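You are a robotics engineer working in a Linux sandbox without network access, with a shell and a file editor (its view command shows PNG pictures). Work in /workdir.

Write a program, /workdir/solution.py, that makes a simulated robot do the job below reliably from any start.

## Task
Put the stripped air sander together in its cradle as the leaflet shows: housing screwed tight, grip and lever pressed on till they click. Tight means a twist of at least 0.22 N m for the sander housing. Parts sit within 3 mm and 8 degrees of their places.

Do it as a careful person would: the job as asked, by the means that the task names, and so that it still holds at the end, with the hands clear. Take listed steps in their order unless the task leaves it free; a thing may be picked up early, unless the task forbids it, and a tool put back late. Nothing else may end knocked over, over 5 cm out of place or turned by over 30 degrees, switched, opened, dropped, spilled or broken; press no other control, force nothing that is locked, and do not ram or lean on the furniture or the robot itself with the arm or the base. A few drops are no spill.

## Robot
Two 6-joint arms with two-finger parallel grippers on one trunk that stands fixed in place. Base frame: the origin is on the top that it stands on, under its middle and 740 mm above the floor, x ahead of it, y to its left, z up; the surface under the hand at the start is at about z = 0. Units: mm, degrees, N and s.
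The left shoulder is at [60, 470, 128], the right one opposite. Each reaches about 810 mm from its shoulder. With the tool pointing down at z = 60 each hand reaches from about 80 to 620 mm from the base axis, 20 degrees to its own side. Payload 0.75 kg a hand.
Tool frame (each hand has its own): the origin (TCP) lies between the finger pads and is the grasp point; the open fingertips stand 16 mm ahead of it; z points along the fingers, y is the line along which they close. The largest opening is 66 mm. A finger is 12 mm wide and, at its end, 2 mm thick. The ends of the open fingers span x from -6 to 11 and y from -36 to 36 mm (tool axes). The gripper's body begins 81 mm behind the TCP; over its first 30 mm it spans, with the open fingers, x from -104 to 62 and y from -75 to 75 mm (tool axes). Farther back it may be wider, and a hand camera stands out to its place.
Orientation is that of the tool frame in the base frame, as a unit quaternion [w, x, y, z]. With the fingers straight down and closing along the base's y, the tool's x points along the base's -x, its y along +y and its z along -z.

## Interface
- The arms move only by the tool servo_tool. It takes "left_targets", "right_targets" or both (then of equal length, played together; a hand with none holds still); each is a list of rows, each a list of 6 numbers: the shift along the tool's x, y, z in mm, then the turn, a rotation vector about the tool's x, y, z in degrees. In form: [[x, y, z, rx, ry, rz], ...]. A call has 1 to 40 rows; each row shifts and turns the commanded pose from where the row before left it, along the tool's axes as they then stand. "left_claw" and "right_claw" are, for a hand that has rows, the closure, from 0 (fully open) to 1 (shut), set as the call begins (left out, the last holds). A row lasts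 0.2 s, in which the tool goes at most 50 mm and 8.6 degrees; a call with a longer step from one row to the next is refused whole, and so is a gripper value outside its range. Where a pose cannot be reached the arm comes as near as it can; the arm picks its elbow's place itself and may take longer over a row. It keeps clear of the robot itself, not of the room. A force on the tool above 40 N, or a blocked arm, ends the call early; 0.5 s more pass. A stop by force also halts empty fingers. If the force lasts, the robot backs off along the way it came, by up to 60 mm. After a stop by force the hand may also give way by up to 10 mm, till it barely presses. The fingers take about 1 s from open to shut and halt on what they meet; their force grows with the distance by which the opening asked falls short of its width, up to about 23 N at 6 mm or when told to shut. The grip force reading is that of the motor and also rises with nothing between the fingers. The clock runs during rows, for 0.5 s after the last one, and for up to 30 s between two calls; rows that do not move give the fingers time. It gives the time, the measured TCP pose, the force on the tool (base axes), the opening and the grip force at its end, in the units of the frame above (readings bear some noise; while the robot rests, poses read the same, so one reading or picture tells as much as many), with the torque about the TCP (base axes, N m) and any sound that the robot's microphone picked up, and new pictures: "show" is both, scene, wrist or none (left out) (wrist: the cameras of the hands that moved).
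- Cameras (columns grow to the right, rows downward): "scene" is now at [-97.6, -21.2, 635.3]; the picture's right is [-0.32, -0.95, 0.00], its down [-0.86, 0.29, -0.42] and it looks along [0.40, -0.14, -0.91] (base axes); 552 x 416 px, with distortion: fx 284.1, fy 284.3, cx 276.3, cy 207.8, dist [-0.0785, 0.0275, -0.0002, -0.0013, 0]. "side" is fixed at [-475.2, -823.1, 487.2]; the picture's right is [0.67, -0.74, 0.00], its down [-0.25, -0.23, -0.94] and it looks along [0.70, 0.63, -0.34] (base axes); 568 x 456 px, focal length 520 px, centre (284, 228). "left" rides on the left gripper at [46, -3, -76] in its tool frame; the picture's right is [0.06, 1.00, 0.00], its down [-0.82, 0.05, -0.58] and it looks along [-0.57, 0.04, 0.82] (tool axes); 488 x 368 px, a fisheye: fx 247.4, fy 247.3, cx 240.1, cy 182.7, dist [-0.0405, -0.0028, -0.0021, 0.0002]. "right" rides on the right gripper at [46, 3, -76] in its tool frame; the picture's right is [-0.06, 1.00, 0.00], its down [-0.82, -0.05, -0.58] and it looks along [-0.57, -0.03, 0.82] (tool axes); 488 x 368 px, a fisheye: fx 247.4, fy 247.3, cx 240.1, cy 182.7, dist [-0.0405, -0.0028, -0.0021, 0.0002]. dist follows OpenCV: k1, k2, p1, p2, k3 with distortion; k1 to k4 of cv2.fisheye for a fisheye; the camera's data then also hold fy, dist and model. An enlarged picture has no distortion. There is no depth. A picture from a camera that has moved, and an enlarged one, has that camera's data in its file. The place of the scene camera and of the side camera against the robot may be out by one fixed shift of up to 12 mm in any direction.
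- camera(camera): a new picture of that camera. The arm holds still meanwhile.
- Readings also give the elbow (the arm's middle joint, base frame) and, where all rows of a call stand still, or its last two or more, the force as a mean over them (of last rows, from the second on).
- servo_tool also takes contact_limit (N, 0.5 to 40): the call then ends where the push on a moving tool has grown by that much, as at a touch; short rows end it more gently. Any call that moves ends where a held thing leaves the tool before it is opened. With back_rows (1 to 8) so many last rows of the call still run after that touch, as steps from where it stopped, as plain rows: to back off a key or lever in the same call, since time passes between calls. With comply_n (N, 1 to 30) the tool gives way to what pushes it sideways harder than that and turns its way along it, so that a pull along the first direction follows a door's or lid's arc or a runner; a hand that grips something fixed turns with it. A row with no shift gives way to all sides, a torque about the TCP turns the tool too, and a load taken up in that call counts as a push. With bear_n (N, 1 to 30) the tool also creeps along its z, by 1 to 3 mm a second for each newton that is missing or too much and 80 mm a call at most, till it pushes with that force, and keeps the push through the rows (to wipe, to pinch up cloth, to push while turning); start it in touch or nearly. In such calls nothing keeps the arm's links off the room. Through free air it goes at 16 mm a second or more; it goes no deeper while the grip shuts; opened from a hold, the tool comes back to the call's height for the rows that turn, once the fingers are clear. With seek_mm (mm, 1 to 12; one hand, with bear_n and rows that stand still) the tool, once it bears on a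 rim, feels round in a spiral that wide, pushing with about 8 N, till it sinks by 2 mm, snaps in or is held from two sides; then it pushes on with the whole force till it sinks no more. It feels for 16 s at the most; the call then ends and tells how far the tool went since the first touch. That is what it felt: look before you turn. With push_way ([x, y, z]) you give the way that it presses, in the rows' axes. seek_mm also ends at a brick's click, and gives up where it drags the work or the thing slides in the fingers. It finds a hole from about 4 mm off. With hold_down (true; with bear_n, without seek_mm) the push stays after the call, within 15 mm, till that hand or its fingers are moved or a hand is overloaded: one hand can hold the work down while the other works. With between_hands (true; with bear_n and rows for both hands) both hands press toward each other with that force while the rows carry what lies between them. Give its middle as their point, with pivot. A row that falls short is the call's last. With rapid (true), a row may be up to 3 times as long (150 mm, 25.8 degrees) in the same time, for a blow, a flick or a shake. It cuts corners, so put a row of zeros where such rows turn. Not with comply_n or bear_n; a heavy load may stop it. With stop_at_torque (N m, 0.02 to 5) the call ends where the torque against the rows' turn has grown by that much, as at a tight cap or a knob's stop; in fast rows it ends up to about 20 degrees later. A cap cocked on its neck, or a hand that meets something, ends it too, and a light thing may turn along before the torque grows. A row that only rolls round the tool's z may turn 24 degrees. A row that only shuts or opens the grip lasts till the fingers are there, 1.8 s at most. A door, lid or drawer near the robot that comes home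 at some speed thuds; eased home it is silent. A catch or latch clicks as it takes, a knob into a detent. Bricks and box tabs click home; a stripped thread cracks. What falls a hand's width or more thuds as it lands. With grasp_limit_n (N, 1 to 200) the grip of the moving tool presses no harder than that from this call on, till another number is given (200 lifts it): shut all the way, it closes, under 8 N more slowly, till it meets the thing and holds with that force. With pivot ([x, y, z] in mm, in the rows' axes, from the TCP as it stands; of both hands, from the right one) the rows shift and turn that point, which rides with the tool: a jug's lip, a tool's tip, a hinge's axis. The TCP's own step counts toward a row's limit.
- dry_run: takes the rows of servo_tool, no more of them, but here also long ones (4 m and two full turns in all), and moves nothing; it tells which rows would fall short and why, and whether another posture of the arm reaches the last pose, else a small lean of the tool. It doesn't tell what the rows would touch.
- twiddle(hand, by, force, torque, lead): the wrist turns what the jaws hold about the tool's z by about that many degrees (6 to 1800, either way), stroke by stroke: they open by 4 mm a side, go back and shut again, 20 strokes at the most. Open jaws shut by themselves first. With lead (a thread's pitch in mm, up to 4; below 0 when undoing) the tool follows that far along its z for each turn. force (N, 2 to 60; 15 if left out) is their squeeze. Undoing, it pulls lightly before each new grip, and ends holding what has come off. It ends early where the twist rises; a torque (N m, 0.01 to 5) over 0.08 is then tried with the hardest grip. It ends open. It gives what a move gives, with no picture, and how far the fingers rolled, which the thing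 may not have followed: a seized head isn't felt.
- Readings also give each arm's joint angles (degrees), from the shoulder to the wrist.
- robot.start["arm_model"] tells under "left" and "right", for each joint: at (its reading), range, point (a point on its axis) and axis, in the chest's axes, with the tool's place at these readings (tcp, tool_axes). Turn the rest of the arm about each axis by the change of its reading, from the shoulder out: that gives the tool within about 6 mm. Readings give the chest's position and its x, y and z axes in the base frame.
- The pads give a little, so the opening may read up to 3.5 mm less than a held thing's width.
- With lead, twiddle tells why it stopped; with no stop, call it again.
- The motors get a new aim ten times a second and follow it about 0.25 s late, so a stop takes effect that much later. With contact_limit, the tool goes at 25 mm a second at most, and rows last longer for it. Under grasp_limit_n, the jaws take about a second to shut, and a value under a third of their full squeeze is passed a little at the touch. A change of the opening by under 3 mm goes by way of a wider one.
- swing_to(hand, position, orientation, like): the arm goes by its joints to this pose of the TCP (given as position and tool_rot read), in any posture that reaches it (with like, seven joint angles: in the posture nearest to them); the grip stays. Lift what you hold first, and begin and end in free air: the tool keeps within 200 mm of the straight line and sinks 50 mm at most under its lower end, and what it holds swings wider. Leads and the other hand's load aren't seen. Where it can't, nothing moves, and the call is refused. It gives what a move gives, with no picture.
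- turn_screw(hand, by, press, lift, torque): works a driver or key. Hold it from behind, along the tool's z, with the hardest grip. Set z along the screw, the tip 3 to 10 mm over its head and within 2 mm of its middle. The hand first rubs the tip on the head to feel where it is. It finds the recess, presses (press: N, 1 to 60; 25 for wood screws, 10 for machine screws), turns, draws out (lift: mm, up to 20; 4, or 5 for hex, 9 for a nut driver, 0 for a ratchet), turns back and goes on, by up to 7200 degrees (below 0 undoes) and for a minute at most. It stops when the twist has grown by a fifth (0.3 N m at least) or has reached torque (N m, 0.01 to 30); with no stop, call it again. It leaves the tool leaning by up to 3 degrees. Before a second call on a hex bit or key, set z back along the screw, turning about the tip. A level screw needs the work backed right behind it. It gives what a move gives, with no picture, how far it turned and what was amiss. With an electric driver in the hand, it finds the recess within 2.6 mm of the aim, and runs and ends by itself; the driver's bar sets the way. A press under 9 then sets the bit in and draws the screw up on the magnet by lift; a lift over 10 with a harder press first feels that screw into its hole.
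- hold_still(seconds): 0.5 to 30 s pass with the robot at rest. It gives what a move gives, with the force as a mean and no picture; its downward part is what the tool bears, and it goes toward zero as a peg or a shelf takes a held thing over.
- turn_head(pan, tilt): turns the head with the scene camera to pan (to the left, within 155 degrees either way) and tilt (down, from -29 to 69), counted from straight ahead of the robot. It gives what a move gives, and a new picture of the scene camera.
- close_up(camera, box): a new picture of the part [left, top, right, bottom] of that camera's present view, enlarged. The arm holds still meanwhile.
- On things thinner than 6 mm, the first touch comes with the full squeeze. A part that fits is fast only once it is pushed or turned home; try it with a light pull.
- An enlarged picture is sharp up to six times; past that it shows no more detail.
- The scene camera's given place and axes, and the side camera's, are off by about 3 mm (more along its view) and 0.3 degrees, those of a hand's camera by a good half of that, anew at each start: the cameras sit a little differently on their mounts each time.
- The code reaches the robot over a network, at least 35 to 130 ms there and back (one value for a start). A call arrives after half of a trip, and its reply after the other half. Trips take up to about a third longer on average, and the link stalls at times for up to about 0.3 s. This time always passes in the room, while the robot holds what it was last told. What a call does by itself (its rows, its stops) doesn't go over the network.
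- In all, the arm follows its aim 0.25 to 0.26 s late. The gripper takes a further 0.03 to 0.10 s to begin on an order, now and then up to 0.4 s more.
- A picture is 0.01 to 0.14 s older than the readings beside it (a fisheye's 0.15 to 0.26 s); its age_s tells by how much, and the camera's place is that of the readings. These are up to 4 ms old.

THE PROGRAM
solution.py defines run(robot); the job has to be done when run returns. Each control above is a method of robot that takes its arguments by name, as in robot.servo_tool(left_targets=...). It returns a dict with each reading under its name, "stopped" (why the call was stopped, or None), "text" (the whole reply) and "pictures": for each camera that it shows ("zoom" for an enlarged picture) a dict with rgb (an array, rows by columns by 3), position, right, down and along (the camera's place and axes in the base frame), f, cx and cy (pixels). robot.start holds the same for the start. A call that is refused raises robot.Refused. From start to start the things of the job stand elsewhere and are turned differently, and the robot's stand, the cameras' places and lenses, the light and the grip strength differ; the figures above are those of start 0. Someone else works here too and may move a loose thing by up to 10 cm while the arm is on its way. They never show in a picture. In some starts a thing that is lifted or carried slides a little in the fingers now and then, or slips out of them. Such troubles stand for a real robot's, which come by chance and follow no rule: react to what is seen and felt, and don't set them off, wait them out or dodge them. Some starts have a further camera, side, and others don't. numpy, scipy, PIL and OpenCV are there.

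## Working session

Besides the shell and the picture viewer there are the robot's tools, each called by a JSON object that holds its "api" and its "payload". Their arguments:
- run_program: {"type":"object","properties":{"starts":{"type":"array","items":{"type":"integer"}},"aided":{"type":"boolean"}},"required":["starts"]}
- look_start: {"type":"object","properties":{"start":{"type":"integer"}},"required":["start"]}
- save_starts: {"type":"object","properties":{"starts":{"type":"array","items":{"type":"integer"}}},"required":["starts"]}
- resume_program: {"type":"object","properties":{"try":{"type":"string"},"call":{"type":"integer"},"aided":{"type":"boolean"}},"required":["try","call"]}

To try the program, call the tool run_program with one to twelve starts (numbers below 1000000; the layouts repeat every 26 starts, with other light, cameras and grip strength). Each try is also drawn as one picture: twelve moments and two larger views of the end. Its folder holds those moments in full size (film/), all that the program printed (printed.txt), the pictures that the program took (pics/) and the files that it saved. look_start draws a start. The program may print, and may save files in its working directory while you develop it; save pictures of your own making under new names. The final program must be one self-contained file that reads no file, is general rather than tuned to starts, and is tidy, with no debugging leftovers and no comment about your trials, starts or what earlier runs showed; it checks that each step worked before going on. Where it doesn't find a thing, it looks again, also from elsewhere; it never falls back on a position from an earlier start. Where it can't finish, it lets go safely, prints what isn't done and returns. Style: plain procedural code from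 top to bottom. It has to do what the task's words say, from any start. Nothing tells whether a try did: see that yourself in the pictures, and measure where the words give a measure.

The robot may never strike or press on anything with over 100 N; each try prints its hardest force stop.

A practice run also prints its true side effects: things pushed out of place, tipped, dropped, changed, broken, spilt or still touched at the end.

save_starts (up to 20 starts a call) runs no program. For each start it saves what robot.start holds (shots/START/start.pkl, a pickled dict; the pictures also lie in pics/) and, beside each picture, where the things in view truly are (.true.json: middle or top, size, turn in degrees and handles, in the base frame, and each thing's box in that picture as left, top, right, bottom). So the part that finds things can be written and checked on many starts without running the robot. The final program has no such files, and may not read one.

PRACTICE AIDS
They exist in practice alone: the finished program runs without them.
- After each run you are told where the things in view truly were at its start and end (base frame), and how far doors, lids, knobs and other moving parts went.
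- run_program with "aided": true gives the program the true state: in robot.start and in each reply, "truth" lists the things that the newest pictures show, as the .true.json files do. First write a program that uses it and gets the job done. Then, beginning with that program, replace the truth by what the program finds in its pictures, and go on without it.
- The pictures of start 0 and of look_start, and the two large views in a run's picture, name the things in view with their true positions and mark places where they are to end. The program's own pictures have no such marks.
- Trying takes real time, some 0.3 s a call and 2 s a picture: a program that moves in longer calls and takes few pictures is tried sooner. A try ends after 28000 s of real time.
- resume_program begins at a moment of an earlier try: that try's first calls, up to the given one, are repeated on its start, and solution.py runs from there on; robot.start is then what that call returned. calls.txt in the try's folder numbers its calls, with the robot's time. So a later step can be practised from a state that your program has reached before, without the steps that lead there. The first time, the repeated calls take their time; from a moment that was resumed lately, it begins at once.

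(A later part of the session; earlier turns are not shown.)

View /workdir/tmp/a.png

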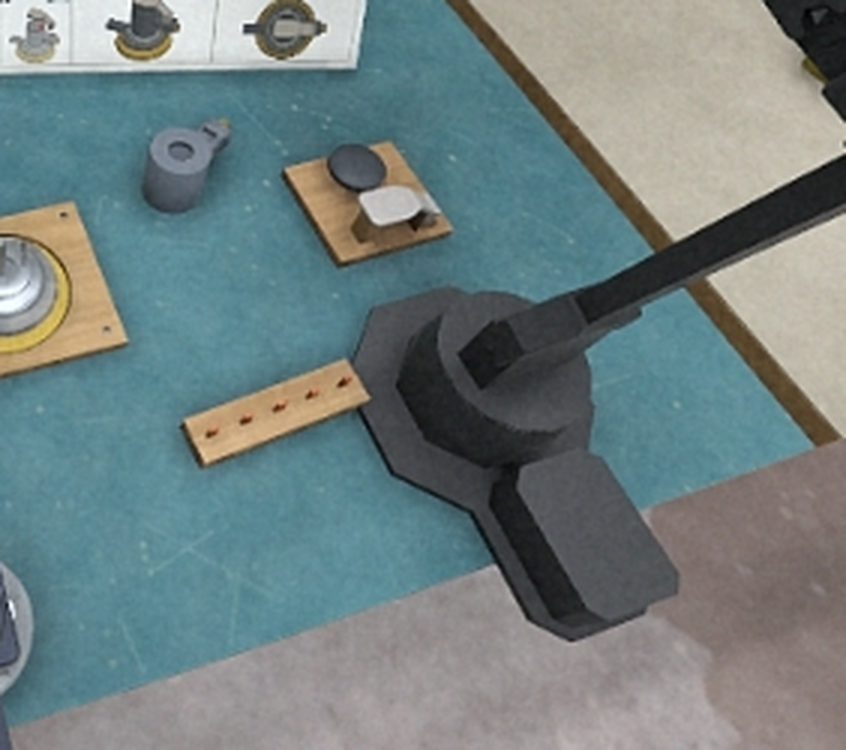

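```bash
cd /workdir && ls && wc -l src/*.py && cat build.py && cat src/a_*.py src/b_*.py
```

```text
ba.py
body.py
build.py
devlib.py
dims.py
lib.py
mont.py
pics
plot.py
runs
sh.py
shots
solution.py
src
src_ctx2
start0
t1.py
t10.py
t11.py
t12.py
t13.py
t14.py
t15.py
t16.py
t17.py
t18.py
t19.py
t2.py
t20.py
t3.py
t4.py
t5.py
t6.py
t7.py
t8.py
t9.py
tmp
  122 src/a_geom.py
  120 src/b_models.py
  191 src/c_vision.py
  188 src/d_arm.py
   84 src/e_look.py
   48 src/f_survey.py
  129 src/g_parts.py
   47 src/h_job.py
   20 src/t_cal.py
   15 src/t_dry.py
   16 src/t_ik.py
   15 src/t_sur.py
   64 src/x_dev.py
    9 src/x_draw.py
 1068 total
"""python3 build.py [job.py ...] [final] [state.pkl] [only=1,2,3]"""
import sys,glob,base64,zlib,pickle
args=sys.argv[1:]; final='final' in args; extra=[a for a in args if a.endswith('.py')]
s=''.join(open(f).read() for f in sorted(glob.glob('src/[a-h]_*.py'))+extra)
if not final:
    st=[a for a in args if a.endswith('.pkl')]; only=[a[5:] for a in args if a.startswith('only=')]
    s+='\nRESUME='+(repr(base64.b64encode(zlib.compress(open(st[0],'rb').read()))) if st else 'None')+'\nONLY='+(f'[{only[0]}]' if only else 'None')+'\n'+open('src/x_dev.py').read()
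    if st: print('resume at call',pickle.load(open(st[0],'rb'))[1])
open('solution.py','w').write(s); compile(s,'solution.py','exec'); print(len(s.split('\n')),'lines')
"""Assemble the air sander.

Every thing has a small model of its edges.  The head camera finds the things roughly; the hand
cameras measure them, and the part in the fingers, right before each grasp and each insertion.
Lengths are in mm, angles in degrees, poses are 4 x 4 matrices in the base frame.
"""
import itertools

import cv2
import numpy as np
from scipy.optimize import least_squares
from scipy.spatial import ConvexHull
from scipy.spatial.transform import Rotation


# ---------------------------------------------------------------- poses and arm geometry

SIDE = {'left': -1, 'right': 1}
UP = np.array([0.0, 0.0, 1.0])
TIP = np.array([3.7, 0.0, 15.2])        # middle between the fingertips' ends, in the tool frame
inv = np.linalg.inv
norm = np.linalg.norm


def turn(vector):
    return cv2.Rodrigues(np.radians(np.asarray(vector, float)))[0]


def turn_vector(R):
    return Rotation.from_matrix(R[:3, :3]).as_rotvec(degrees=True)


def ry(angle):
    return turn([0, angle, 0])


def rz(angle):
    return turn([0, 0, angle])


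def frame(R=np.eye(3), p=(0, 0, 0)):
    T = np.eye(4)
    T[:3, :3], T[:3, 3] = R, p
    return T


def flat(x=0.0, y=0.0, z=0.0, yaw=0.0):
    return frame(rz(yaw), (x, y, z))


def apply(T, points):
    return np.asarray(points, float) @ T[:3, :3].T + T[:3, 3]


def moved(T, step):
    """T shifted by step[:3] and turned about its own origin by step[3:], both in base axes."""
    return frame(turn(step[3:]) @ T[:3, :3], T[:3, 3] + step[:3])


def raised(T, dz):
    return frame(T[:3, :3], T[:3, 3] + dz * UP)


def between(A, B):
    """The step that takes pose A to pose B."""
    return np.r_[B[:3, 3] - A[:3, 3], turn_vector(B[:3, :3] @ A[:3, :3].T)]


def wrap(angle, period=360.0):
    return (angle + period / 2) % period - period / 2


def yaw_of(T):
    return np.degrees(np.arctan2(T[1, 0], T[0, 0]))


def tilt_of(T):
    return np.degrees(np.arccos(np.clip(T[2, 2], -1, 1)))


def tool_at(tip, yaw, lean=0.0):
    """Tool pose with the fingertips at tip, facing yaw, the fingers leaning forward from straight down."""
    R = rz(yaw) @ ry(180 - lean)
    return frame(R, np.asarray(tip, float) - R @ TIP)


def shoulder(hand):
    return np.array([60.0, -470.0 * SIDE[hand], 128.0])


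def bearing_from(hand, point):
    d = np.asarray(point)[:2] - shoulder(hand)[:2]
    return np.degrees(np.arctan2(d[1], d[0]))


def forward(hand, q):
    s = SIDE[hand]
    R = rz(s * q[0]) @ ry(q[1])
    p = shoulder(hand) + R @ [60, 0, 300]
    R = R @ ry(q[2])
    p = p + R @ [0, 0, 300]
    R = R @ rz(s * q[3]) @ ry(q[4]) @ rz(s * q[5])
    return frame(R, p + R @ [0, 0, 199.8])


def inverse(hand, T):
    """Joint angles for a tool pose, with the elbow up; beyond reach, those of the stretched arm."""
    s, upper = SIDE[hand], np.hypot(60, 300)
    wrist = T[:3, 3] - 199.8 * T[:3, 2] - shoulder(hand)
    bend = np.arccos(np.clip((wrist @ wrist - upper ** 2 - 300 ** 2) / (600 * upper), -1, 1))
    rise = np.arctan2(norm(wrist[:2]), wrist[2]) - np.arctan2(300 * np.sin(bend), upper + 300 * np.cos(bend))
    base, lift, elbow = np.degrees([np.arctan2(wrist[1], wrist[0]), rise - np.arctan2(60, 300),
                                    bend + np.arctan2(60, 300)])
    a, b, c = Rotation.from_matrix((rz(base) @ ry(lift + elbow)).T @ T[:3, :3]).as_euler('ZYZ', degrees=True)
    return np.array([s * base, lift, elbow, s * a, b, s * c])


def jacobian(pose_of, q):
    T = pose_of(q)
    return np.stack([between(T, pose_of(q + 0.01 * d)) / 0.01 for d in np.eye(6)], 1)


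# ---------------------------------------------------------------- models of the things
# An edge is (points, tangents, colour): it runs counter-clockwise round a patch that has more of
# that colour than its surroundings (None: any contrast).  A contour is the outline of a convex
# shape, which depends on the eye.  Solids hide what lies behind them.

WOOD = (0.9, 0.0, -0.6)
YELLOW = (0.2, 0.5, -0.8)
RED = (0.6, -0.7, -0.3)
BRIGHT = (0.45, 0.45, 0.45)
DARK = (-0.45, -0.45, -0.45)
GREY = (0.9, -0.8, 0.0)


def minus(colour):
    return tuple(-c for c in colour)


def ring(r, z, x=0.0, y=0.0, n=48):
    a = np.linspace(0, 2 * np.pi, n, endpoint=False)
    return np.stack([x + r * np.cos(a), y + r * np.sin(a), np.full(n, float(z))], 1)


def corners(x0, x1, y0, y1, z):
    return np.array([[x0, y0, z], [x1, y0, z], [x1, y1, z], [x0, y1, z]], float)


def block(x0, x1, y0, y1, z0, z1):
    return np.vstack([corners(x0, x1, y0, y1, z0), corners(x0, x1, y0, y1, z1)])


def drum(*profile, x=0.0, n=72):
    return np.vstack([ring(r, z, x, n=n) for r, z in profile])


def circle(r, z, colour, x=0.0, y=0.0):
    points = ring(r, z, x, y, int(np.clip(4 * r, 16, 110)))
    along = np.roll(points, -1, 0) - np.roll(points, 1, 0)
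    return points, along / norm(along, axis=1)[:, None], colour


def polyline(points, colour, pitch, closed=True):
    points = np.array(points, float)
    if closed:
        points = np.vstack([points, points[:1]])
    steps = np.diff(points, axis=0)
    ends = np.r_[0, np.cumsum(norm(steps, axis=1))]
    count = max(2, round(ends[-1] / pitch))
    at = (np.arange(count) + 0.5) * ends[-1] / count
    k = np.searchsorted(ends, at) - 1
    along = steps[k] / norm(steps[k], axis=1)[:, None]
    return points[k] + along * (at - ends[k])[:, None], along, colour


def model(edges=(), contours=(), solids=(), **facts):
    return dict(edges=list(edges), contours=list(contours), **facts,
                solids=[np.unique(ConvexHull(s).equations.round(5), axis=0) for s in solids])


def board(length, width, top, more=(), solids=()):
    a, b = length / 2, width / 2
    return model([polyline(corners(-a, a, -b, b, top), WOOD, 4), *more], solids=solids)


def plate_edges(middle):
    return [circle(24.75, 9, YELLOW), middle, circle(2.9, 9, DARK, 20.5)]


def slot_edges():
    slot = [[15.3, 2.3, 22], [6.85, 2.3, 22], [6.85, -2.3, 22], [15.3, -2.3, 22]]
    return [polyline(apply(flat(yaw=a), slot), DARK, 1.2, False) for a in SLOTS]


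def finger_outline(gap, side):
    """Corners of one finger: along its far inner edge, its end and its near outer edge."""
    far, near = TIP + [-5, gap / 2 - 0.15, 0], TIP + [5, gap / 2 - 0.15, 0]
    outer = near + [0, 1.55, 0]
    return np.array([far + [-10.6, 2.95, -30], far, near, outer, outer + [5.6, 14.7, -30]]) * [1, side, 1]


def hand_model(gap):
    edges, solids = [], []
    for side in (1, -1):
        edges.append(polyline(finger_outline(gap, side)[::side], None, 1.0, False))
        wedge = np.vstack([corners(-1.3, 8.7, -0.15, 1.4, 15.2), corners(-26, 22, 6.5, 36, -55)])
        solids.append((wedge + [0, gap / 2, 0]) * [1, side, 1])
    return model(edges, solids=solids)


SLOTS = (36, 108, 180, 252, 324)
PLATE = drum((25, 0.3), (25, 8.7))
MODELS = {
    'tray': board(240, 160, 11.4),
    'holder': board(160, 40, 16.5),
    'rest': board(130, 120, 11.4),
    'cradle': board(190, 160, 11.4, solids=[block(-90, -70, -27.6, 27.6, 0, 32)]),
    'foot': model(
        [circle(61.55, 10.1, YELLOW), polyline(corners(-88, -46, -11, 11, 31), minus(WOOD), 3)],
        solids=[drum((52, 12), (52, 24), (38, 36), (26, 47)), block(-88, -46, -11, 11, 16, 31),
                drum((5.6, 47), (5.6, 94.5), n=16), drum((2.6, 47), (2.6, 85), x=20.5, n=12)]),
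    'bearing': model(
        [circle(11.75, 8, RED), circle(7.85, 8, minus(RED)), circle(5.85, 8, DARK)],
        solids=[drum((14, 0), (14, 8))], height=8, width=28, period=0),
    'lower plate': model(
        plate_edges(circle(6.2, 9, DARK)), [(PLATE, YELLOW)], [PLATE], height=9, width=50, period=360),
    'upper plate': model(
        plate_edges(circle(14.9, 9, None)), [(PLATE, YELLOW)], [PLATE], height=9, width=50, period=360),
    'cylinder': model(
        [circle(24.8, 22, None), circle(19.5, 22, DARK, -2.5), circle(2.9, 22, DARK, 20.5)],
        [(drum((25, 0.3), (25, 21.7)), DARK)], [drum((25, 0), (25, 22))], height=22, width=50, period=360),
    'rotor': model(
        [circle(15.8, 22, minus(WOOD)), circle(5.85, 22, DARK), *slot_edges()],
        solids=[drum((16, 0), (16, 22))], height=22, width=32, period=72),
}


def body(kind, T, slack=(0, 0, 0, 0, 0, 0)):
    """A thing at pose T; slack is how far a fit may expect it to be off (mm and degrees, base axes)."""
    return {'kind': kind, 'model': MODELS[kind], 'T': T, 'slack': np.array(slack, float)}
```

```bash
cd /workdir && cat src/c_*.py src/d_*.py
```

```text
# ---------------------------------------------------------------- measuring in pictures
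# A shot is a set of views (a picture and close-ups of it) that share one camera pose T.

def camera_pose(view):
    u, _, v = np.linalg.svd(np.stack([view['right'], view['down'], view['along']], 1))
    return frame(u @ v, view['position'])


def project(view, T, points):
    x, y, z = np.moveaxis((points - T[:3, 3]) @ T[:3, :3], -1, 0)
    z = np.maximum(z, 1e-3)
    u, v = x / z, y / z
    r2 = u * u + v * v + 1e-12
    if view.get('model') == 'fisheye':
        angle = np.arctan(np.sqrt(r2))
        scale = angle * np.polyval([*view['dist'][::-1], 1], angle ** 2) / np.sqrt(r2)
        u, v = u * scale, v * scale
    elif view.get('model'):
        k1, k2, p1, p2, k3 = view['dist']
        scale = np.polyval([k3, k2, k1, 1], np.minimum(r2, 2.0))
        u, v = u * scale + 2 * p1 * u * v + p2 * (r2 + 2 * u * u), v * scale + p1 * (r2 + 2 * v * v) + 2 * p2 * u * v
    return np.stack([view['cx'] + view['f'] * u, view['cy'] + view.get('fy', view['f']) * v], -1) - 0.5


def in_picture(view, pixels, margin=3):
    height, width = view['rgb'].shape[:2]
    inside = ((pixels > margin) & (pixels < [width - 1 - margin, height - 1 - margin])).all(-1)
    if view.get('model') == 'fisheye':
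        inside &= norm(pixels - [view['cx'], view['cy']], axis=-1) < 0.93 * view['f'] - margin
    return inside


def sample(view, pixels, blur):
    blur = round(2 * blur) / 2
    if ('blurred', blur) not in view:
        view['blurred', blur] = cv2.GaussianBlur(view['rgb'].astype(np.float32), (0, 0), blur)
    return cv2.remap(view['blurred', blur], pixels.astype(np.float32), None, cv2.INTER_CUBIC,
                     borderMode=cv2.BORDER_REPLICATE)


def contour(shape, eye, colour):
    rays = shape - eye
    ahead = rays.mean(0) / norm(rays.mean(0))
    right = np.cross(ahead, [0.31, 0.95, 0.01])
    seen = np.stack([rays @ right, rays @ np.cross(right, ahead)], 1) / (rays @ ahead)[:, None]
    loop = shape[ConvexHull(seen).vertices]
    return polyline(loop, colour, max(0.8, np.ptp(shape, axis=0).max() / 30))


def hidden(points, eye, thing, margin):
    """Which points the thing's solids, grown by margin, hide from the eye."""
    back = inv(thing['T'])
    points, eye = apply(back, points), apply(back, eye)
    result = np.zeros(len(points), bool)
    for planes in thing['model']['solids']:
        out_at_eye = planes[:, :3] @ eye + planes[:, 3] - margin
        rate = (points - eye) @ planes[:, :3].T
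        cross = -out_at_eye / np.where(abs(rate) < 1e-9, 1e-9, rate)
        result |= np.where(rate < 0, cross, 0).max(1) < np.where(rate >= 0, cross, 1).min(1).clip(max=1)
    return result


def visible_edges(thing, eye, others):
    """Points, tangents, colours and edge numbers of what the eye can see of a thing, in the base frame."""
    local_eye = apply(inv(thing['T']), eye)
    edges = thing['model']['edges'] + [contour(s, local_eye, c) for s, c in thing['model']['contours']]
    points = apply(thing['T'], np.vstack([e[0] for e in edges]))
    tangents = np.vstack([e[1] for e in edges]) @ thing['T'][:3, :3].T
    numbers = np.repeat(np.arange(len(edges)), [len(e[0]) for e in edges])
    colours = np.array([e[2] or (0, 0, 0) for e in edges], float)[numbers]
    seen = ~hidden(points, eye, thing, -0.6)
    for other in others:
        if other is not thing:
            touching = norm(other['T'][:2, 3] - thing['T'][:2, 3]) < 3 and other['kind'] != 'hand'
            seen &= ~hidden(points, eye, other, -0.3 if touching else 1.0)
    return points[seen], tangents[seen], colours[seen], numbers[seen]


def find_edges(view, T, points, tangents, colours, reach):
    """Look across each model edge, about reach mm each way, for the edge in the picture.

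    Gives the distance to it (mm), how that changes as the point moves, the picture's scale there
    (pixels per mm), whether the point is in the picture, and whether an edge was found.
    """
    at = project(view, T, points)
    slope = np.stack([(project(view, T, points + 0.01 * d) - at) / 0.01 for d in np.eye(3)], 2)
    along = np.einsum('nij,nj->ni', slope, tangents)
    along /= norm(along, axis=1)[:, None] + 1e-9
    across = np.stack([-along[:, 1], along[:, 0]], 1)
    rate = np.einsum('ni,nij->nj', across, slope)
    scale = norm(rate, axis=1) + 1e-9
    inside = in_picture(view, at)
    if not inside.any():
        return np.zeros(len(at)), rate, scale, inside, inside
    span = float(np.clip(reach * np.median(scale[inside]), 2.0, 40))
    offsets = np.arange(-np.ceil(span) - 1.5, np.ceil(span) + 1.6, 0.5)
    line = at[:, None] + offsets[None, :, None] * across[:, None]
    profile = sum(sample(view, line + k * along[:, None], max(1.0, span / 10)) for k in (-1.5, 0, 1.5)) / 3
    change, offsets = profile[:, :-2] - profile[:, 2:], offsets[1:-1]
    strength = np.where(colours.any(1)[:, None], np.einsum('nsc,nc->ns', change, colours), 0.8 * norm(change, axis=2))
    a, b, c = strength[:, :-2], strength[:, 1:-1], strength[:, 2:]
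    peaks = (b >= a) & (b > c) & (b > 2.5 / max(1.0, span / 10))
    merit = peaks * np.sqrt(np.maximum(b, 0)) * np.exp(-0.5 * (offsets[1:-1] / (0.8 * span)) ** 2)
    best = (np.arange(len(at)), merit.argmax(1))
    offset = offsets[1:-1][best[1]] + 0.25 * (a[best] - c[best]) / np.minimum(a[best] - 2 * b[best] + c[best], -1e-6)
    return offset / scale, rate / scale[:, None], scale, inside, inside & peaks[best]


def fit(shot, things, reaches, screens=()):
    """Move the camera and the things, each within its slack, till the models lie on the picture.

    Screens only hide things.  Sets each thing's 'match', the share of its visible edges that were
    found in place, and 'matches', the same edge by edge.
    """
    movers = [shot, *things]
    priors = [m['T'] for m in movers]
    slack = np.concatenate([m['slack'] for m in movers])
    for reach in reaches:
        eye = shot['T'][:3, 3]
        rows, misses, noises = [], [], []
        for k, thing in enumerate(things, 1):
            points, tangents, colours, numbers = visible_edges(thing, eye, [*things, *screens])
            thing['match'], thing['seen'], thing['matches'] = 0.0, 0, np.zeros(20)
            if len(points) < 3:
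                continue
            found = [find_edges(view, shot['T'], points, tangents, colours, reach) for view in shot['views']]
            sharpest = np.argmax([f[2] * f[3] for f in found], 0), np.arange(len(points))
            miss, rate, scale, inside, good = (np.stack(column)[sharpest] for column in zip(*found))
            noise = 0.06 + 0.35 / scale
            J = np.zeros((len(points), len(slack)))
            J[:, :6] = -np.c_[rate, np.radians(np.cross(points - eye, rate))]
            J[:, 6 * k:6 * k + 6] = np.c_[rate, np.radians(np.cross(points - thing['T'][:3, 3], rate))]
            rows.append(J[good])
            misses.append(miss[good])
            noises.append(noise[good])
            thing['seen'] = int(inside.sum())
            there = good & (abs(miss) < 2.2 * noise)
            thing['match'] = float(there.sum() / max(thing['seen'], 20))
            thing['matches'] = np.bincount(numbers, there, 20) / np.bincount(numbers, inside, 20).clip(5)
        if not rows:
            return
        J, miss, noise = np.vstack(rows) * slack, np.concatenate(misses), np.concatenate(noises)
        so_far = np.concatenate([between(p, m['T']) for p, m in zip(priors, movers)]) / np.maximum(slack, 1e-3)
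        step = np.zeros(len(slack))
        for width in np.geomspace(1.0, 0.25, 8):
            spread = np.maximum(width * reach, 1.5 * noise)
            weight = (1 + ((miss - J @ step) / spread) ** 2) ** -2 / (2 * spread) ** 2
            step = np.linalg.solve((J.T * weight) @ J + np.eye(len(slack)), (J.T * weight) @ miss - so_far * (slack > 0))
        for mover, part in zip(movers, (step * slack).reshape(-1, 6)):
            mover['T'] = moved(mover['T'], part)


def scan(view, T, kinds, middle, half, step, yaws=(0,), z=0.0):
    """Match level models against a picture over a square of the table; gives (score, pose), best first."""
    groups = {}
    for kind in kinds:
        for points, tangents, colour in MODELS[kind]['edges']:
            if colour and np.ptp(points[:, 2]) < 0.1:
                groups.setdefault((points[0, 2], colour), []).append(np.c_[points[:, :2], tangents[:, 1], -tangents[:, 0]])
    groups = {key: np.vstack(parts) for key, parts in groups.items()}
    size = int(max(norm(g[:, :2], axis=1).max() for g in groups.values()) / step) + 2
    count = int(half / step)
    axis = np.arange(-count - size, count + size + 1) * step
    x, y = np.meshgrid(middle[0] + axis, middle[1] + axis)
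    slopes = {}
    for height, colour in groups:
        pixels = project(view, T, np.dstack([x, y, np.full(x.shape, z + height)]))
        inside = in_picture(view, pixels)
        pitch = np.median(norm(np.diff(pixels, axis=1), axis=2)[inside[:, 1:]]) if inside[:, 1:].any() else 1
        level = cv2.GaussianBlur(sample(view, pixels, np.clip(0.4 * pitch, 0.5, 8)) @ np.float32(colour), (0, 0), 0.8)
        slope = -np.dstack(np.gradient(level)[::-1]) * inside[..., None]
        slopes[height, colour] = (slope / (norm(slope, axis=2, keepdims=True) + 3)).astype(np.float32)
    scores = np.zeros((len(yaws), 2 * count + 1, 2 * count + 1), np.float32)
    for score, yaw in zip(scores, yaws):
        R = rz(yaw)[:2, :2]
        for key, group in groups.items():
            kernel = np.zeros((2 * size + 1, 2 * size + 1, 2), np.float32)
            column, row = (np.round(group[:, :2] @ R.T / step).astype(int) + size).T
            np.add.at(kernel, (row, column), group[:, 2:] @ R.T)
            score += cv2.matchTemplate(slopes[key], kernel, cv2.TM_CCORR)
    best, which = scores.max(0) / sum(len(g) for g in groups.values()), scores.argmax(0)
    results = []
    for _ in range(5):
        row, column = np.unravel_index(best.argmax(), best.shape)
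        if best[row, column] > 0:
            results.append((float(best[row, column]), flat(middle[0] + (column - count) * step,
                                                           middle[1] + (row - count) * step, z, yaws[which[row, column]])))
        cv2.circle(best, (int(column), int(row)), max(2, size // 2), 0, -1)
    return results


# ---------------------------------------------------------------- moving an arm
# An arm is a dict: 'q' are its joint readings, 'told' is the pose it was last told to hold.  Its
# joints sag and stick, so the two differ by an amount that depends on the way the arm came.

FINGERTIPS = frame(p=TIP)


class Stuck(Exception):
    """A step cannot be done."""


def new_arm(robot, hand):
    arm = {'robot': robot, 'hand': hand, 'errors': np.zeros(14), 'fix': np.zeros(6), 'lag': 0.0,
           'lens': robot.start['pictures'][hand]}
    note(arm, robot.start)
    arm['mount'] = inv(forward(hand, arm['q'])) @ camera_pose(arm['lens'])
    return arm


def note(arm, reply):
    """Take over the readings of a reply; the tool's position refines the coarser joint angles."""
    hand = arm['hand']
    q = np.delete(np.array(reply[hand + '_joint angles'], float), 2)
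    J = jacobian(lambda a: forward(hand, a), q)[:3]
    miss = reply[hand + '_position'] - forward(hand, q)[:3, 3]
    arm['q'] = q + J.T @ np.linalg.solve(J @ J.T + 9 * np.eye(3), miss)
    arm['gap'] = reply[hand + '_finger_gap']
    return reply


def levers(q):
    """How far the wrist is out from the shoulder and from the elbow, level."""
    fore = 300 * np.sin(np.radians(q[1] + q[2]))
    return (ry(q[1]) @ [60, 0, 300])[0] + fore, fore


def joint_errors(errors, q):
    return errors[:6] + np.r_[0, errors[6:8] * np.array(levers(q)) / 400, 0, 0, 0]


def model_pose(hand, errors, q):
    return forward(hand, q + joint_errors(errors, q)) @ frame(turn(errors[11:14]), errors[8:11])


def tool_pose(arm, q=None):
    """Where the tool truly is: the calibrated model with the correction from the last look."""
    return moved(model_pose(arm['hand'], arm['errors'], arm['q'] if q is None else q), arm['fix'])


def joints_for(arm, T):
    errors = arm['errors']
    q = inverse(arm['hand'], moved(T, -arm['fix']) @ inv(frame(turn(errors[11:14]), errors[8:11])))
    return q - joint_errors(errors, q - errors[:6])


def command_for(arm, q, way=0):
    """The pose to command for joints that are to move up (1) or down (-1) to q, or to rest there (0)."""
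    out, fore = levers(q)
    sag = np.array([0, 0.0026 * out, 0.0016 * fore, 0, 0.1, 0])
    stick = np.array([0.3, 0.1 + 0.0013 * out, 0.42, 0.2, 0.15, 0.4])
    return forward(arm['hand'], q - sag + way * stick)


def as_read(arm, step, point=FINGERTIPS):
    """A true step of a point of the tool, as a step of the tool in the arm's own reckoning."""
    goal = moved(tool_pose(arm) @ point, np.asarray(step, float)) @ inv(point)
    return between(*(forward(arm['hand'], joints_for(arm, T)) for T in (tool_pose(arm), goal)))


def send(arm, commands, **options):
    """Play commanded poses, one a row where they are close enough."""
    hand, rows = arm['hand'], []
    for command in commands:
        start, whole = arm['told'], between(arm['told'], command)
        parts = int(max(norm(whole[:3]) / 48, norm(whole[3:]) / 8.4)) + 1
        for k in range(1, parts + 1):
            step = inv(arm['told']) @ moved(start, whole * k / parts)
            row = np.r_[step[:3, 3].round(1), turn_vector(step).round(2)]
            arm['told'] = arm['told'] @ frame(turn(row[3:]), row[:3])
            rows.append(row.tolist())
    for first in range(0, len(rows), 40):
        reply = note(arm, arm['robot'].servo_tool(**{hand + '_targets': rows[first:first + 40]}, **options))
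        if reply['stopped']:
            arm['told'] = command_for(arm, arm['q'])
            break
    return reply


def swing(arm, T):
    """Go to a pose through free air; this also makes the arm's command known exactly."""
    q = joints_for(arm, T)
    told = command_for(arm, q)
    x, y, z, w = Rotation.from_matrix(told[:3, :3]).as_quat()
    note(arm, arm['robot'].swing_to(hand=arm['hand'], position=told[:3, 3].tolist(), orientation=[w, x, y, z],
                                    like=np.insert(q, 2, 0).tolist()))
    arm['told'] = told


def move(arm, *poses, pace=30):
    """Take the fingertips along straight lines, at most about pace mm a row, easing in and out."""
    stops = [tool_pose(arm), *poses]
    angles = [arm['q']] + [joints_for(arm, T) for T in poses]
    tips = np.array([apply(T, TIP) for T in stops])
    lengths = np.maximum(norm(np.diff(tips, axis=0), axis=1), 4.5 * abs(np.diff(angles, axis=0)).max(1))
    ends = np.r_[0, np.cumsum(lengths + 1e-6)]
    count = int(1.3 * ends[-1] / pace) + 2
    t = np.arange(1, count + 1) / count
    commands, last = [], arm['q']
    for at in ends[-1] * (0.4 * t + 0.6 * t * t * (3 - 2 * t)):
        k = min(np.searchsorted(ends, at), len(poses))
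        share = (at - ends[k - 1]) / (ends[k] - ends[k - 1])
        R = tool_pose(arm, angles[k - 1] + share * (angles[k] - angles[k - 1]))[:3, :3]
        q = joints_for(arm, frame(R, tips[k - 1] + share * (tips[k] - tips[k - 1]) - R @ TIP))
        commands.append(command_for(arm, q, np.clip((q - last) / 0.05, -1, 1)))
        last = q
    return send(arm, commands + commands[-1:])


def shift(arm, offsets, **options):
    """Play shifts from the present command, one a row, without any turn."""
    axes = np.array([as_read(arm, 10 * d)[:3] / 10 for d in np.eye(6)[:3]])
    return send(arm, [moved(arm['told'], np.r_[offset @ axes, 0, 0, 0]) for offset in np.array(offsets, float)], **options)


def slide(arm, step, pace=5.0, **options):
    count = int(norm(step) / pace) + 1
    return shift(arm, np.outer(np.r_[1:count + 1, count] / count, step), **options)


def settle(arm, goal, point=FINGERTIPS, within=0.7, within_degrees=1.0, tries=7):
    """Bring a point of the tool to hover at goal.

    Each try comes in from the same side and from above, so the joints stick alike each time, and
    a descent from there runs straight.  The tool is turned no more than it has to be.
    """
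    aside = rz(bearing_from(arm['hand'], goal[:3, 3])) @ [0, 1, 0]
    approach = np.outer([9, 9, 0, 0, 0, 0, 0], aside) + np.outer([22, 24, 17, 9, 4, 1.5, 0], UP)
    q = joints_for(arm, raised(goal, 3) @ inv(point))
    aim = command_for(arm, q, np.sign(q - joints_for(arm, moved(goal, np.r_[3 * aside + 20 * UP, 0, 0, 0]) @ inv(point))))
    for k in range(tries):
        if send(arm, [moved(aim, np.r_[offset, 0, 0, 0]) for offset in approach])['stopped']:
            return False
        arm['lag'] += strain(arm)
        miss = between(tool_pose(arm) @ point, goal)
        level = norm(miss[3:]) < within_degrees * (1 + 0.25 * k)
        if level and norm(miss[:2]) < within * (1 + 0.1 * k) and -4 < miss[2] < 1.5:
            return True
        step = as_read(arm, np.r_[miss[:3] + UP, miss[3:] * (not level)], point) * (1 if k < 2 else 0.7)
        aim = moved(aim, np.r_[step[:3], step[3:] * (not level)])
    return False


def height(arm, point=FINGERTIPS):
    return (tool_pose(arm) @ point)[2, 3]


def strain(arm):
    """How much farther the command lies below the tool than in a free descent; 10 mm press with 3 N."""
    return forward(arm['hand'], arm['q'])[2, 3] - arm['told'][2, 3] - arm['lag']


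def lower(arm, z, point=FINGERTIPS, push=6.0):
    """Descend straight till a point of the tool is at height z; False if it is held up on the way."""
    while (left := height(arm, point) - z) > 0.5:
        if strain(arm) > push:
            return False
        step = min(max(left - 1.5, min(left, 1.5), 1.0), 14)
        if slide(arm, -step * UP, pace=min(4, 0.5 + step / 3))['stopped']:
            return False
    return True


def ease(arm):
    """Take the push off, without lifting."""
    slide(arm, (max(strain(arm), 0) + 2) * UP)


def wiggle(arm, radius):
    angles = np.radians(np.arange(1, 16) * 60)
    size = radius * np.minimum(1, np.minimum(np.arange(1, 16) / 3, np.arange(14, -1, -1) / 6))
    shift(arm, np.c_[size * np.cos(angles), size * np.sin(angles), 0 * size])


def set_fingers(arm, opening, **options):
    closure = float(np.clip(1 - opening / 66.4, 0, 1)) if opening < 66 else 0.0
    return send(arm, [arm['told']] * int(3 + abs(opening - arm['gap']) / 16), **{arm['hand'] + '_claw': closure}, **options)
```

```bash
cd /workdir && cat src/e_*.py src/f_*.py src/g_*.py src/h_*.py
```

```text
# ---------------------------------------------------------------- looking and calibrating

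CALIBRATED = (1.5, 1.5, 1.5, 0.3, 0.3, 0.3)
RIGID = (0, 0, 0, 0, 0, 0)


def enlarge(robot, camera, lens, T, middle, radius):
    """A close-up of a ball in the camera's view."""
    height, width = lens['rgb'].shape[:2]
    pixels = project(lens, T, middle + apply(frame(T[:3, :3]), ring(radius, 0, n=12)))
    centre = (pixels.min(0) + pixels.max(0)) / 2
    half = np.clip(np.ptp(pixels, axis=0).max() / 2, 35, height / 2 - 1)
    centre = np.clip(centre, half, np.array([width, height]) - half)
    box = np.r_[centre - half, centre + half].astype(int).tolist()
    return robot.close_up(camera=camera, box=box)['pictures']['zoom']


def look(arm, *details):
    """A shot from the hand camera, with a close-up for each (point, radius)."""
    robot, hand = arm['robot'], arm['hand']
    T = tool_pose(arm) @ arm['mount']
    views = [robot.camera(camera=hand)['pictures'][hand]]
    views += [enlarge(robot, hand, arm['lens'], T, np.asarray(point, float), radius) for point, radius in details]
    return {'views': views, 'T': T, 'slack': np.array(CALIBRATED)}


def hand_in(arm, shot):
    return {'kind': 'hand', 'model': hand_model(arm['gap']), 'T': shot['T'] @ inv(arm['mount']), 'slack': np.zeros(6)}


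def believe(arm, shot):
    """Correct the arm's model so that it agrees with the camera pose that a fit has found."""
    arm['fix'] = between(model_pose(arm['hand'], arm['errors'], arm['q']), shot['T'] @ inv(arm['mount']))


def find_fingertips(arm):
    """The camera is not quite where it is said to be: measure it against the fingers."""
    shot = dict(look(arm, (apply(tool_pose(arm), TIP), 42)), slack=np.zeros(6))
    fingers = dict(hand_in(arm, shot), slack=np.array([4, 4, 4, 0, 0, 0.0]))
    fit(shot, [fingers], (4, 3, 2, 1, 0.5, 0.4, 0.4))
    if fingers['match'] > 0.6:
        arm['mount'] = inv(fingers['T']) @ shot['T']
    return fingers['match'] > 0.6


def viewpoint(point, yaw, lean, distance):
    """A tool pose from which the hand camera has a clear view of a point that far ahead."""
    R = rz(yaw) @ ry(180 - lean)
    return frame(R, np.asarray(point, float) - R @ [8 - 0.17 * distance, 0, distance])


def sight_board(arm, kinds, T, spread):
    """Where the camera is against a board that should lie within spread of T; None if it isn't seen."""
    shot = look(arm, (T[:3, 3], 135))
    screens = [hand_in(arm, shot)]
    for _, guess in scan(shot['views'][0], shot['T'], kinds, T[:2, 3], spread, 3, yaw_of(T) + np.arange(-9, 10, 1.5))[:2]:
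        trial = dict(shot, T=T @ inv(guess) @ shot['T'], slack=np.array([25, 25, 12, 4, 4, 4.0]))
        screens = [hand_in(arm, trial)]
        things = [body(kind, T) for kind in kinds]
        fit(trial, things, (10, 8, 6, 4, 3, 2, 1.2, 0.8, 0.8), screens)
        if things[0]['match'] > 0.7:
            return inv(T) @ trial['T']
    return None


def calibrate(arm, boards, sightings):
    """Find the joints' errors and the boards' places that explain all sightings (name, q, camera on board)."""
    names = sorted({name for name, _, _ in sightings})
    expected = np.r_[1, 1.5, 1.5, 2, 2, 2, 0.5, 0.5, 0.5, 0.5, 0.8, 0.2, 0.2, 0.2, [8, 8, 1] * len(names)]

    def placed(x):
        return {name: moved(boards[name], [dx, dy, 0, 0, 0, da]) for name, (dx, dy, da) in zip(names, x[14:].reshape(-1, 3))}

    def misses(x):
        places = placed(x)
        steps = [between(model_pose(arm['hand'], x[:14], q) @ arm['mount'] @ inv(seen), places[name])
                 for name, q, seen in sightings]
        return np.r_[(np.array(steps) / [0.5, 0.5, 0.5, 0.2, 0.2, 0.15]).ravel(), x / expected]

    result = least_squares(misses, np.zeros(len(expected)), loss='soft_l1', f_scale=2, max_nfev=30)
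    arm['errors'], arm['fix'] = result.x[:14], np.zeros(6)
    return placed(result.x)


# ---------------------------------------------------------------- finding the way about

PARKED = {'left': tool_at([300, 440, 260], -8), 'right': tool_at([300, -470, 290], 0)}
BOARDS = {'cradle': (['cradle', 'foot'], 360), 'tray': (['tray'], 180), 'holder': (['holder'], 180), 'rest': (['rest'], 180)}


def find_boards(robot):
    """The boards' places from the head camera, which turns to look again for any that it misses."""
    boards = {}
    for pan, tilt in ((-10, 62), (-35, 60), (25, 60)):
        view = robot.turn_head(pan=pan, tilt=tilt)['pictures']['scene']
        shot = {'views': [view], 'T': camera_pose(view), 'slack': np.zeros(6)}
        for name, (kinds, period) in BOARDS.items():
            if name not in boards:
                for _, guess in scan(view, shot['T'], kinds, (250, -80), 480, 4, np.arange(0, period, 4))[:1]:
                    thing = body(name, guess, (10, 10, 0, 0, 0, 5))
                    fit(shot, [thing], (8, 5, 4))
                    if thing['match'] > 0.55:
                        boards[name] = thing['T']
        if len(boards) == len(BOARDS):
            return boards
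    raise Stuck('cannot see the ' + ', '.join(name for name in BOARDS if name not in boards))


def lean_to_reach(hand, point):
    """How far the fingers must lean forward for the arm to work at a point without stretching."""
    return float(np.clip((norm(point[:2] - shoulder(hand)[:2]) - 525) / 3.8, 0, 30))


def survey(arm, boards, views):
    """Calibrate an arm on views (board, turn, distance) of the boards; gives their places as this arm has them."""
    hand, sightings, places = arm['hand'], [], dict(boards)
    have_fingertips = False
    for name, roll, distance in views:
        middle = places[name][:3, 3]
        lean = lean_to_reach(hand, middle) * 1.2
        move(arm, viewpoint(middle, bearing_from(hand, middle) + roll, lean, distance), pace=36)
        have_fingertips = have_fingertips or find_fingertips(arm)
        seen = sight_board(arm, BOARDS[name][0], places[name], 60)
        if seen is not None:
            sightings.append((name, arm['q'], seen))
            places.update(calibrate(arm, boards, sightings))
    if len(sightings) < 3 or not have_fingertips:
        raise Stuck(f'the {hand} hand camera cannot make out the boards')
    arm['sightings'] = sightings
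    return places


# ---------------------------------------------------------------- finding and handling parts
# A grasp is the tool's pose in the frame of a part; arm['held'] is the part's pose in the tool frame.

def detail(kind, T):
    shape = MODELS[kind]
    return apply(T, [0, 0, 0.7 * shape['height']]), shape['width'] / 2 + 12


def has_pocket(shot, T):
    plate = body('upper plate', T)
    fit(shot, [plate], (1.0,))
    return plate['matches'][1] > 0.45


def pick_out(arm, shot, kind, middle, half, z):
    """Poses of the parts of a kind that a shot shows within a square of the table, best first."""
    view, found = shot['views'][-1], []
    yaws = np.arange(0, MODELS[kind]['period'] or 1, 6)
    for score, guess in scan(view, shot['T'], [kind], middle, half, 1.5, yaws, z)[:3]:
        part = body(kind, guess, (3, 3, 1, 0, 0, 6 * (len(yaws) > 1)))
        if score > 0.3:
            fit(shot, [part], (2.5, 1.5, 1, 0.7), [hand_in(arm, shot)])
            if part['match'] > 0.55 and ('plate' not in kind or has_pocket(shot, part['T']) == (kind == 'upper plate')):
                found.append(part['T'])
    return found


def search(arm, kind, board, z):
    """Look down on a board for a part."""
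    hand, middle = arm['hand'], board[:3, 3]
    move(arm, raised(tool_pose(arm), 10), viewpoint(middle, bearing_from(hand, middle), lean_to_reach(hand, middle), 190), pace=40)
    shot = dict(look(arm, (middle + z * UP, 135)), slack=np.zeros(6))
    found = pick_out(arm, shot, kind, middle, 135, z)
    if not found:
        raise Stuck(f'cannot find the {kind}')
    return found[0]


def measure(arm, kind, T):
    """Where a part that should be near T truly is; None if it isn't there."""
    shot = dict(look(arm, detail(kind, T)), slack=np.zeros(6))
    part = body(kind, T, (4, 4, 0.5, 0, 0, 5 * bool(MODELS[kind]['period'])))
    fit(shot, [part], (4, 3, 2, 1, 0.6, 0.4, 0.4), [hand_in(arm, shot)])
    return part['T'] if part['match'] > 0.5 else None


def facing(kind, T, yaw):
    """Of the poses in which a part looks the same as in T, the one turned nearest to yaw."""
    period = MODELS[kind]['period']
    return T @ flat(yaw=yaw - yaw_of(T) - (wrap(yaw - yaw_of(T), period) if period else 0))


def pick(arm, kind, T, grasp):
    """Take a part from where it stands; False if it wasn't there or didn't come along."""
    shape = MODELS[kind]
    clear = shape['height'] - apply(grasp, TIP)[2] + 10
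    over = raised(T @ grasp, clear + 5)
    set_fingers(arm, min(shape['width'] + 14, 66))
    move(arm, raised(over, 30), over, pace=40)
    T = measure(arm, kind, T)
    if T is None:
        return False
    tips = T @ grasp @ FINGERTIPS
    settle(arm, raised(tips, clear), within=1.0)
    if lower(arm, tips[2, 3]):
        ease(arm)
        set_fingers(arm, 0)
        arm['held'] = inv(tool_pose(arm)) @ T
    slide(arm, 55 * UP, pace=10)
    return -4.5 < arm['gap'] - shape['width'] < 1.5


def sight_foot(arm, foot, stack, part):
    """Measure the foot and a part at it in one shot, and correct the arm's model by the foot."""
    shot = look(arm, (foot[:3, 3] + 30 * UP, 110), detail(part['kind'], part['T']))
    screens = [hand_in(arm, shot), *(body(kind, foot @ T) for kind, T in stack)]
    marks = [body('cradle', foot), body('foot', foot)]
    fit(shot, marks, (4, 3, 2, 1, 0.6, 0.6), [*screens, part])
    return shot, screens, marks


def check_held(arm, kind, foot, stack):
    """Measure how the part sits in the fingers, and where the tool is against the foot."""
    part = body(kind, tool_pose(arm) @ arm['held'], (3, 3, 1.5, 4, 4, 4 * bool(MODELS[kind]['period'])))
    shot, screens, marks = sight_foot(arm, foot, stack, part)
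    if marks[0]['match'] > 0.5:
        believe(arm, shot)
    shot = dict(shot, T=tool_pose(arm) @ arm['mount'], slack=np.zeros(6))
    part['T'] = tool_pose(arm) @ arm['held']
    fit(shot, [part], (3, 2, 1, 0.6, 0.4, 0.4), [hand_in(arm, shot)])
    arm['held'] = inv(tool_pose(arm)) @ part['T']
    return part['match'] > 0.5


def inspect(arm, kind, foot, stack, T):
    """Where a part that was put at T on the foot has come to rest; None if it isn't seen there."""
    part = body(kind, T, (1, 1, 3, 2, 2, 5 * bool(MODELS[kind]['period'])))
    shot, screens, marks = sight_foot(arm, foot, stack, part)
    fit(dict(shot, slack=np.zeros(6)), [part], (3, 2, 1, 0.6, 0.4, 0.4), [screens[0], marks[1]])
    return part['T'] if part['match'] > 0.5 else None


def feed(arm, z):
    """Lower the held part to height z, wiggling it where it catches."""
    for push, radius in ((6, 3), (10, 5), (16, 7)):
        if lower(arm, z, arm['held'], push):
            return True
        wiggle(arm, radius)
    return lower(arm, z, arm['held'], 16)


def insert(arm, kind, foot, stack, seat, entry, short):
    """Put the held part down over what guides it from height entry on, and let it go short of its seat."""
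    over = raised(seat, entry + 3 - seat[2, 3])
    high = raised(over, 12) @ inv(arm['held'])
    move(arm, raised(tool_pose(arm), max(0, high[2, 3] - 25 - tool_pose(arm)[2, 3])), raised(high, 15), high)
    for _ in range(3):
        if not check_held(arm, kind, foot, stack):
            raise Stuck(f'lost the {kind}')
        settle(arm, over, arm['held'])
        if feed(arm, seat[2, 3] + short):
            ease(arm)
            set_fingers(arm, min(MODELS[kind]['width'] + 8, 66))
            slide(arm, (125 - height(arm)) * UP, pace=12)
            return
        slide(arm, (max(strain(arm), 0) + 25 + entry - height(arm, arm['held'])) * UP)
    raise Stuck(f'the {kind} does not go in')


# ---------------------------------------------------------------- the job

def prepare(robot):
    left, right = new_arm(robot, 'left'), new_arm(robot, 'right')
    for arm in (left, right):
        swing(arm, PARKED[arm['hand']])
    boards = find_boards(robot)
    right['places'] = survey(right, boards, [('rest', 0, 190), ('holder', 0, 170), ('cradle', 100, 170),
                                             ('cradle', 0, 200), ('cradle', -100, 170)])
    move(right, PARKED['right'], pace=40)
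    left['places'] = survey(left, boards, [('tray', -60, 170), ('cradle', 0, 200), ('cradle', 20, 150), ('tray', 0, 210)])
    return {'robot': robot, 'left': left, 'right': right, 'stack': []}


def stack_part(bench, kind, z, entry, depth, short):
    """Take a motor part from the tray, depth below its top, and put it on the foot with its bottom at z."""
    arm, stack = bench['left'], bench['stack']
    foot = arm['places']['cradle']
    seat = raised(foot, z)
    tip = seat[:3, 3] + (MODELS[kind]['height'] - depth) * UP
    grasp = inv(seat) @ tool_at(tip, bearing_from('left', tip), lean_to_reach('left', tip))
    for _ in range(3):
        T = search(arm, kind, arm['places']['tray'], 18)
        if pick(arm, kind, facing(kind, T, yaw_of(foot) + 15), grasp):
            break
    else:
        raise Stuck(f'cannot pick up the {kind}')
    insert(arm, kind, foot, stack, seat, entry, short)
    T = inspect(arm, kind, foot, stack, seat)
    print(kind, None if T is None else between(seat, T))
    stack.append((kind, inv(foot) @ (seat if T is None else T)))


STEPS = [
    ('lower bearing', stack_part, 'bearing', 43, 94, 4, 2.5),
    ('lower plate', stack_part, 'lower plate', 47, 94, 4.5, 1),
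    ('cylinder', stack_part, 'cylinder', 56, 85, 9, 1),
    ('rotor', stack_part, 'rotor', 56, 94, 6, 9),
    ('upper plate', stack_part, 'upper plate', 78, 94, 4.5, 1),
    ('upper bearing', stack_part, 'bearing', 83, 94, 4, 2.5),
]


def run(robot):
    bench = prepare(robot)
    for name, step, *details in STEPS:
        step(bench, *details)
```

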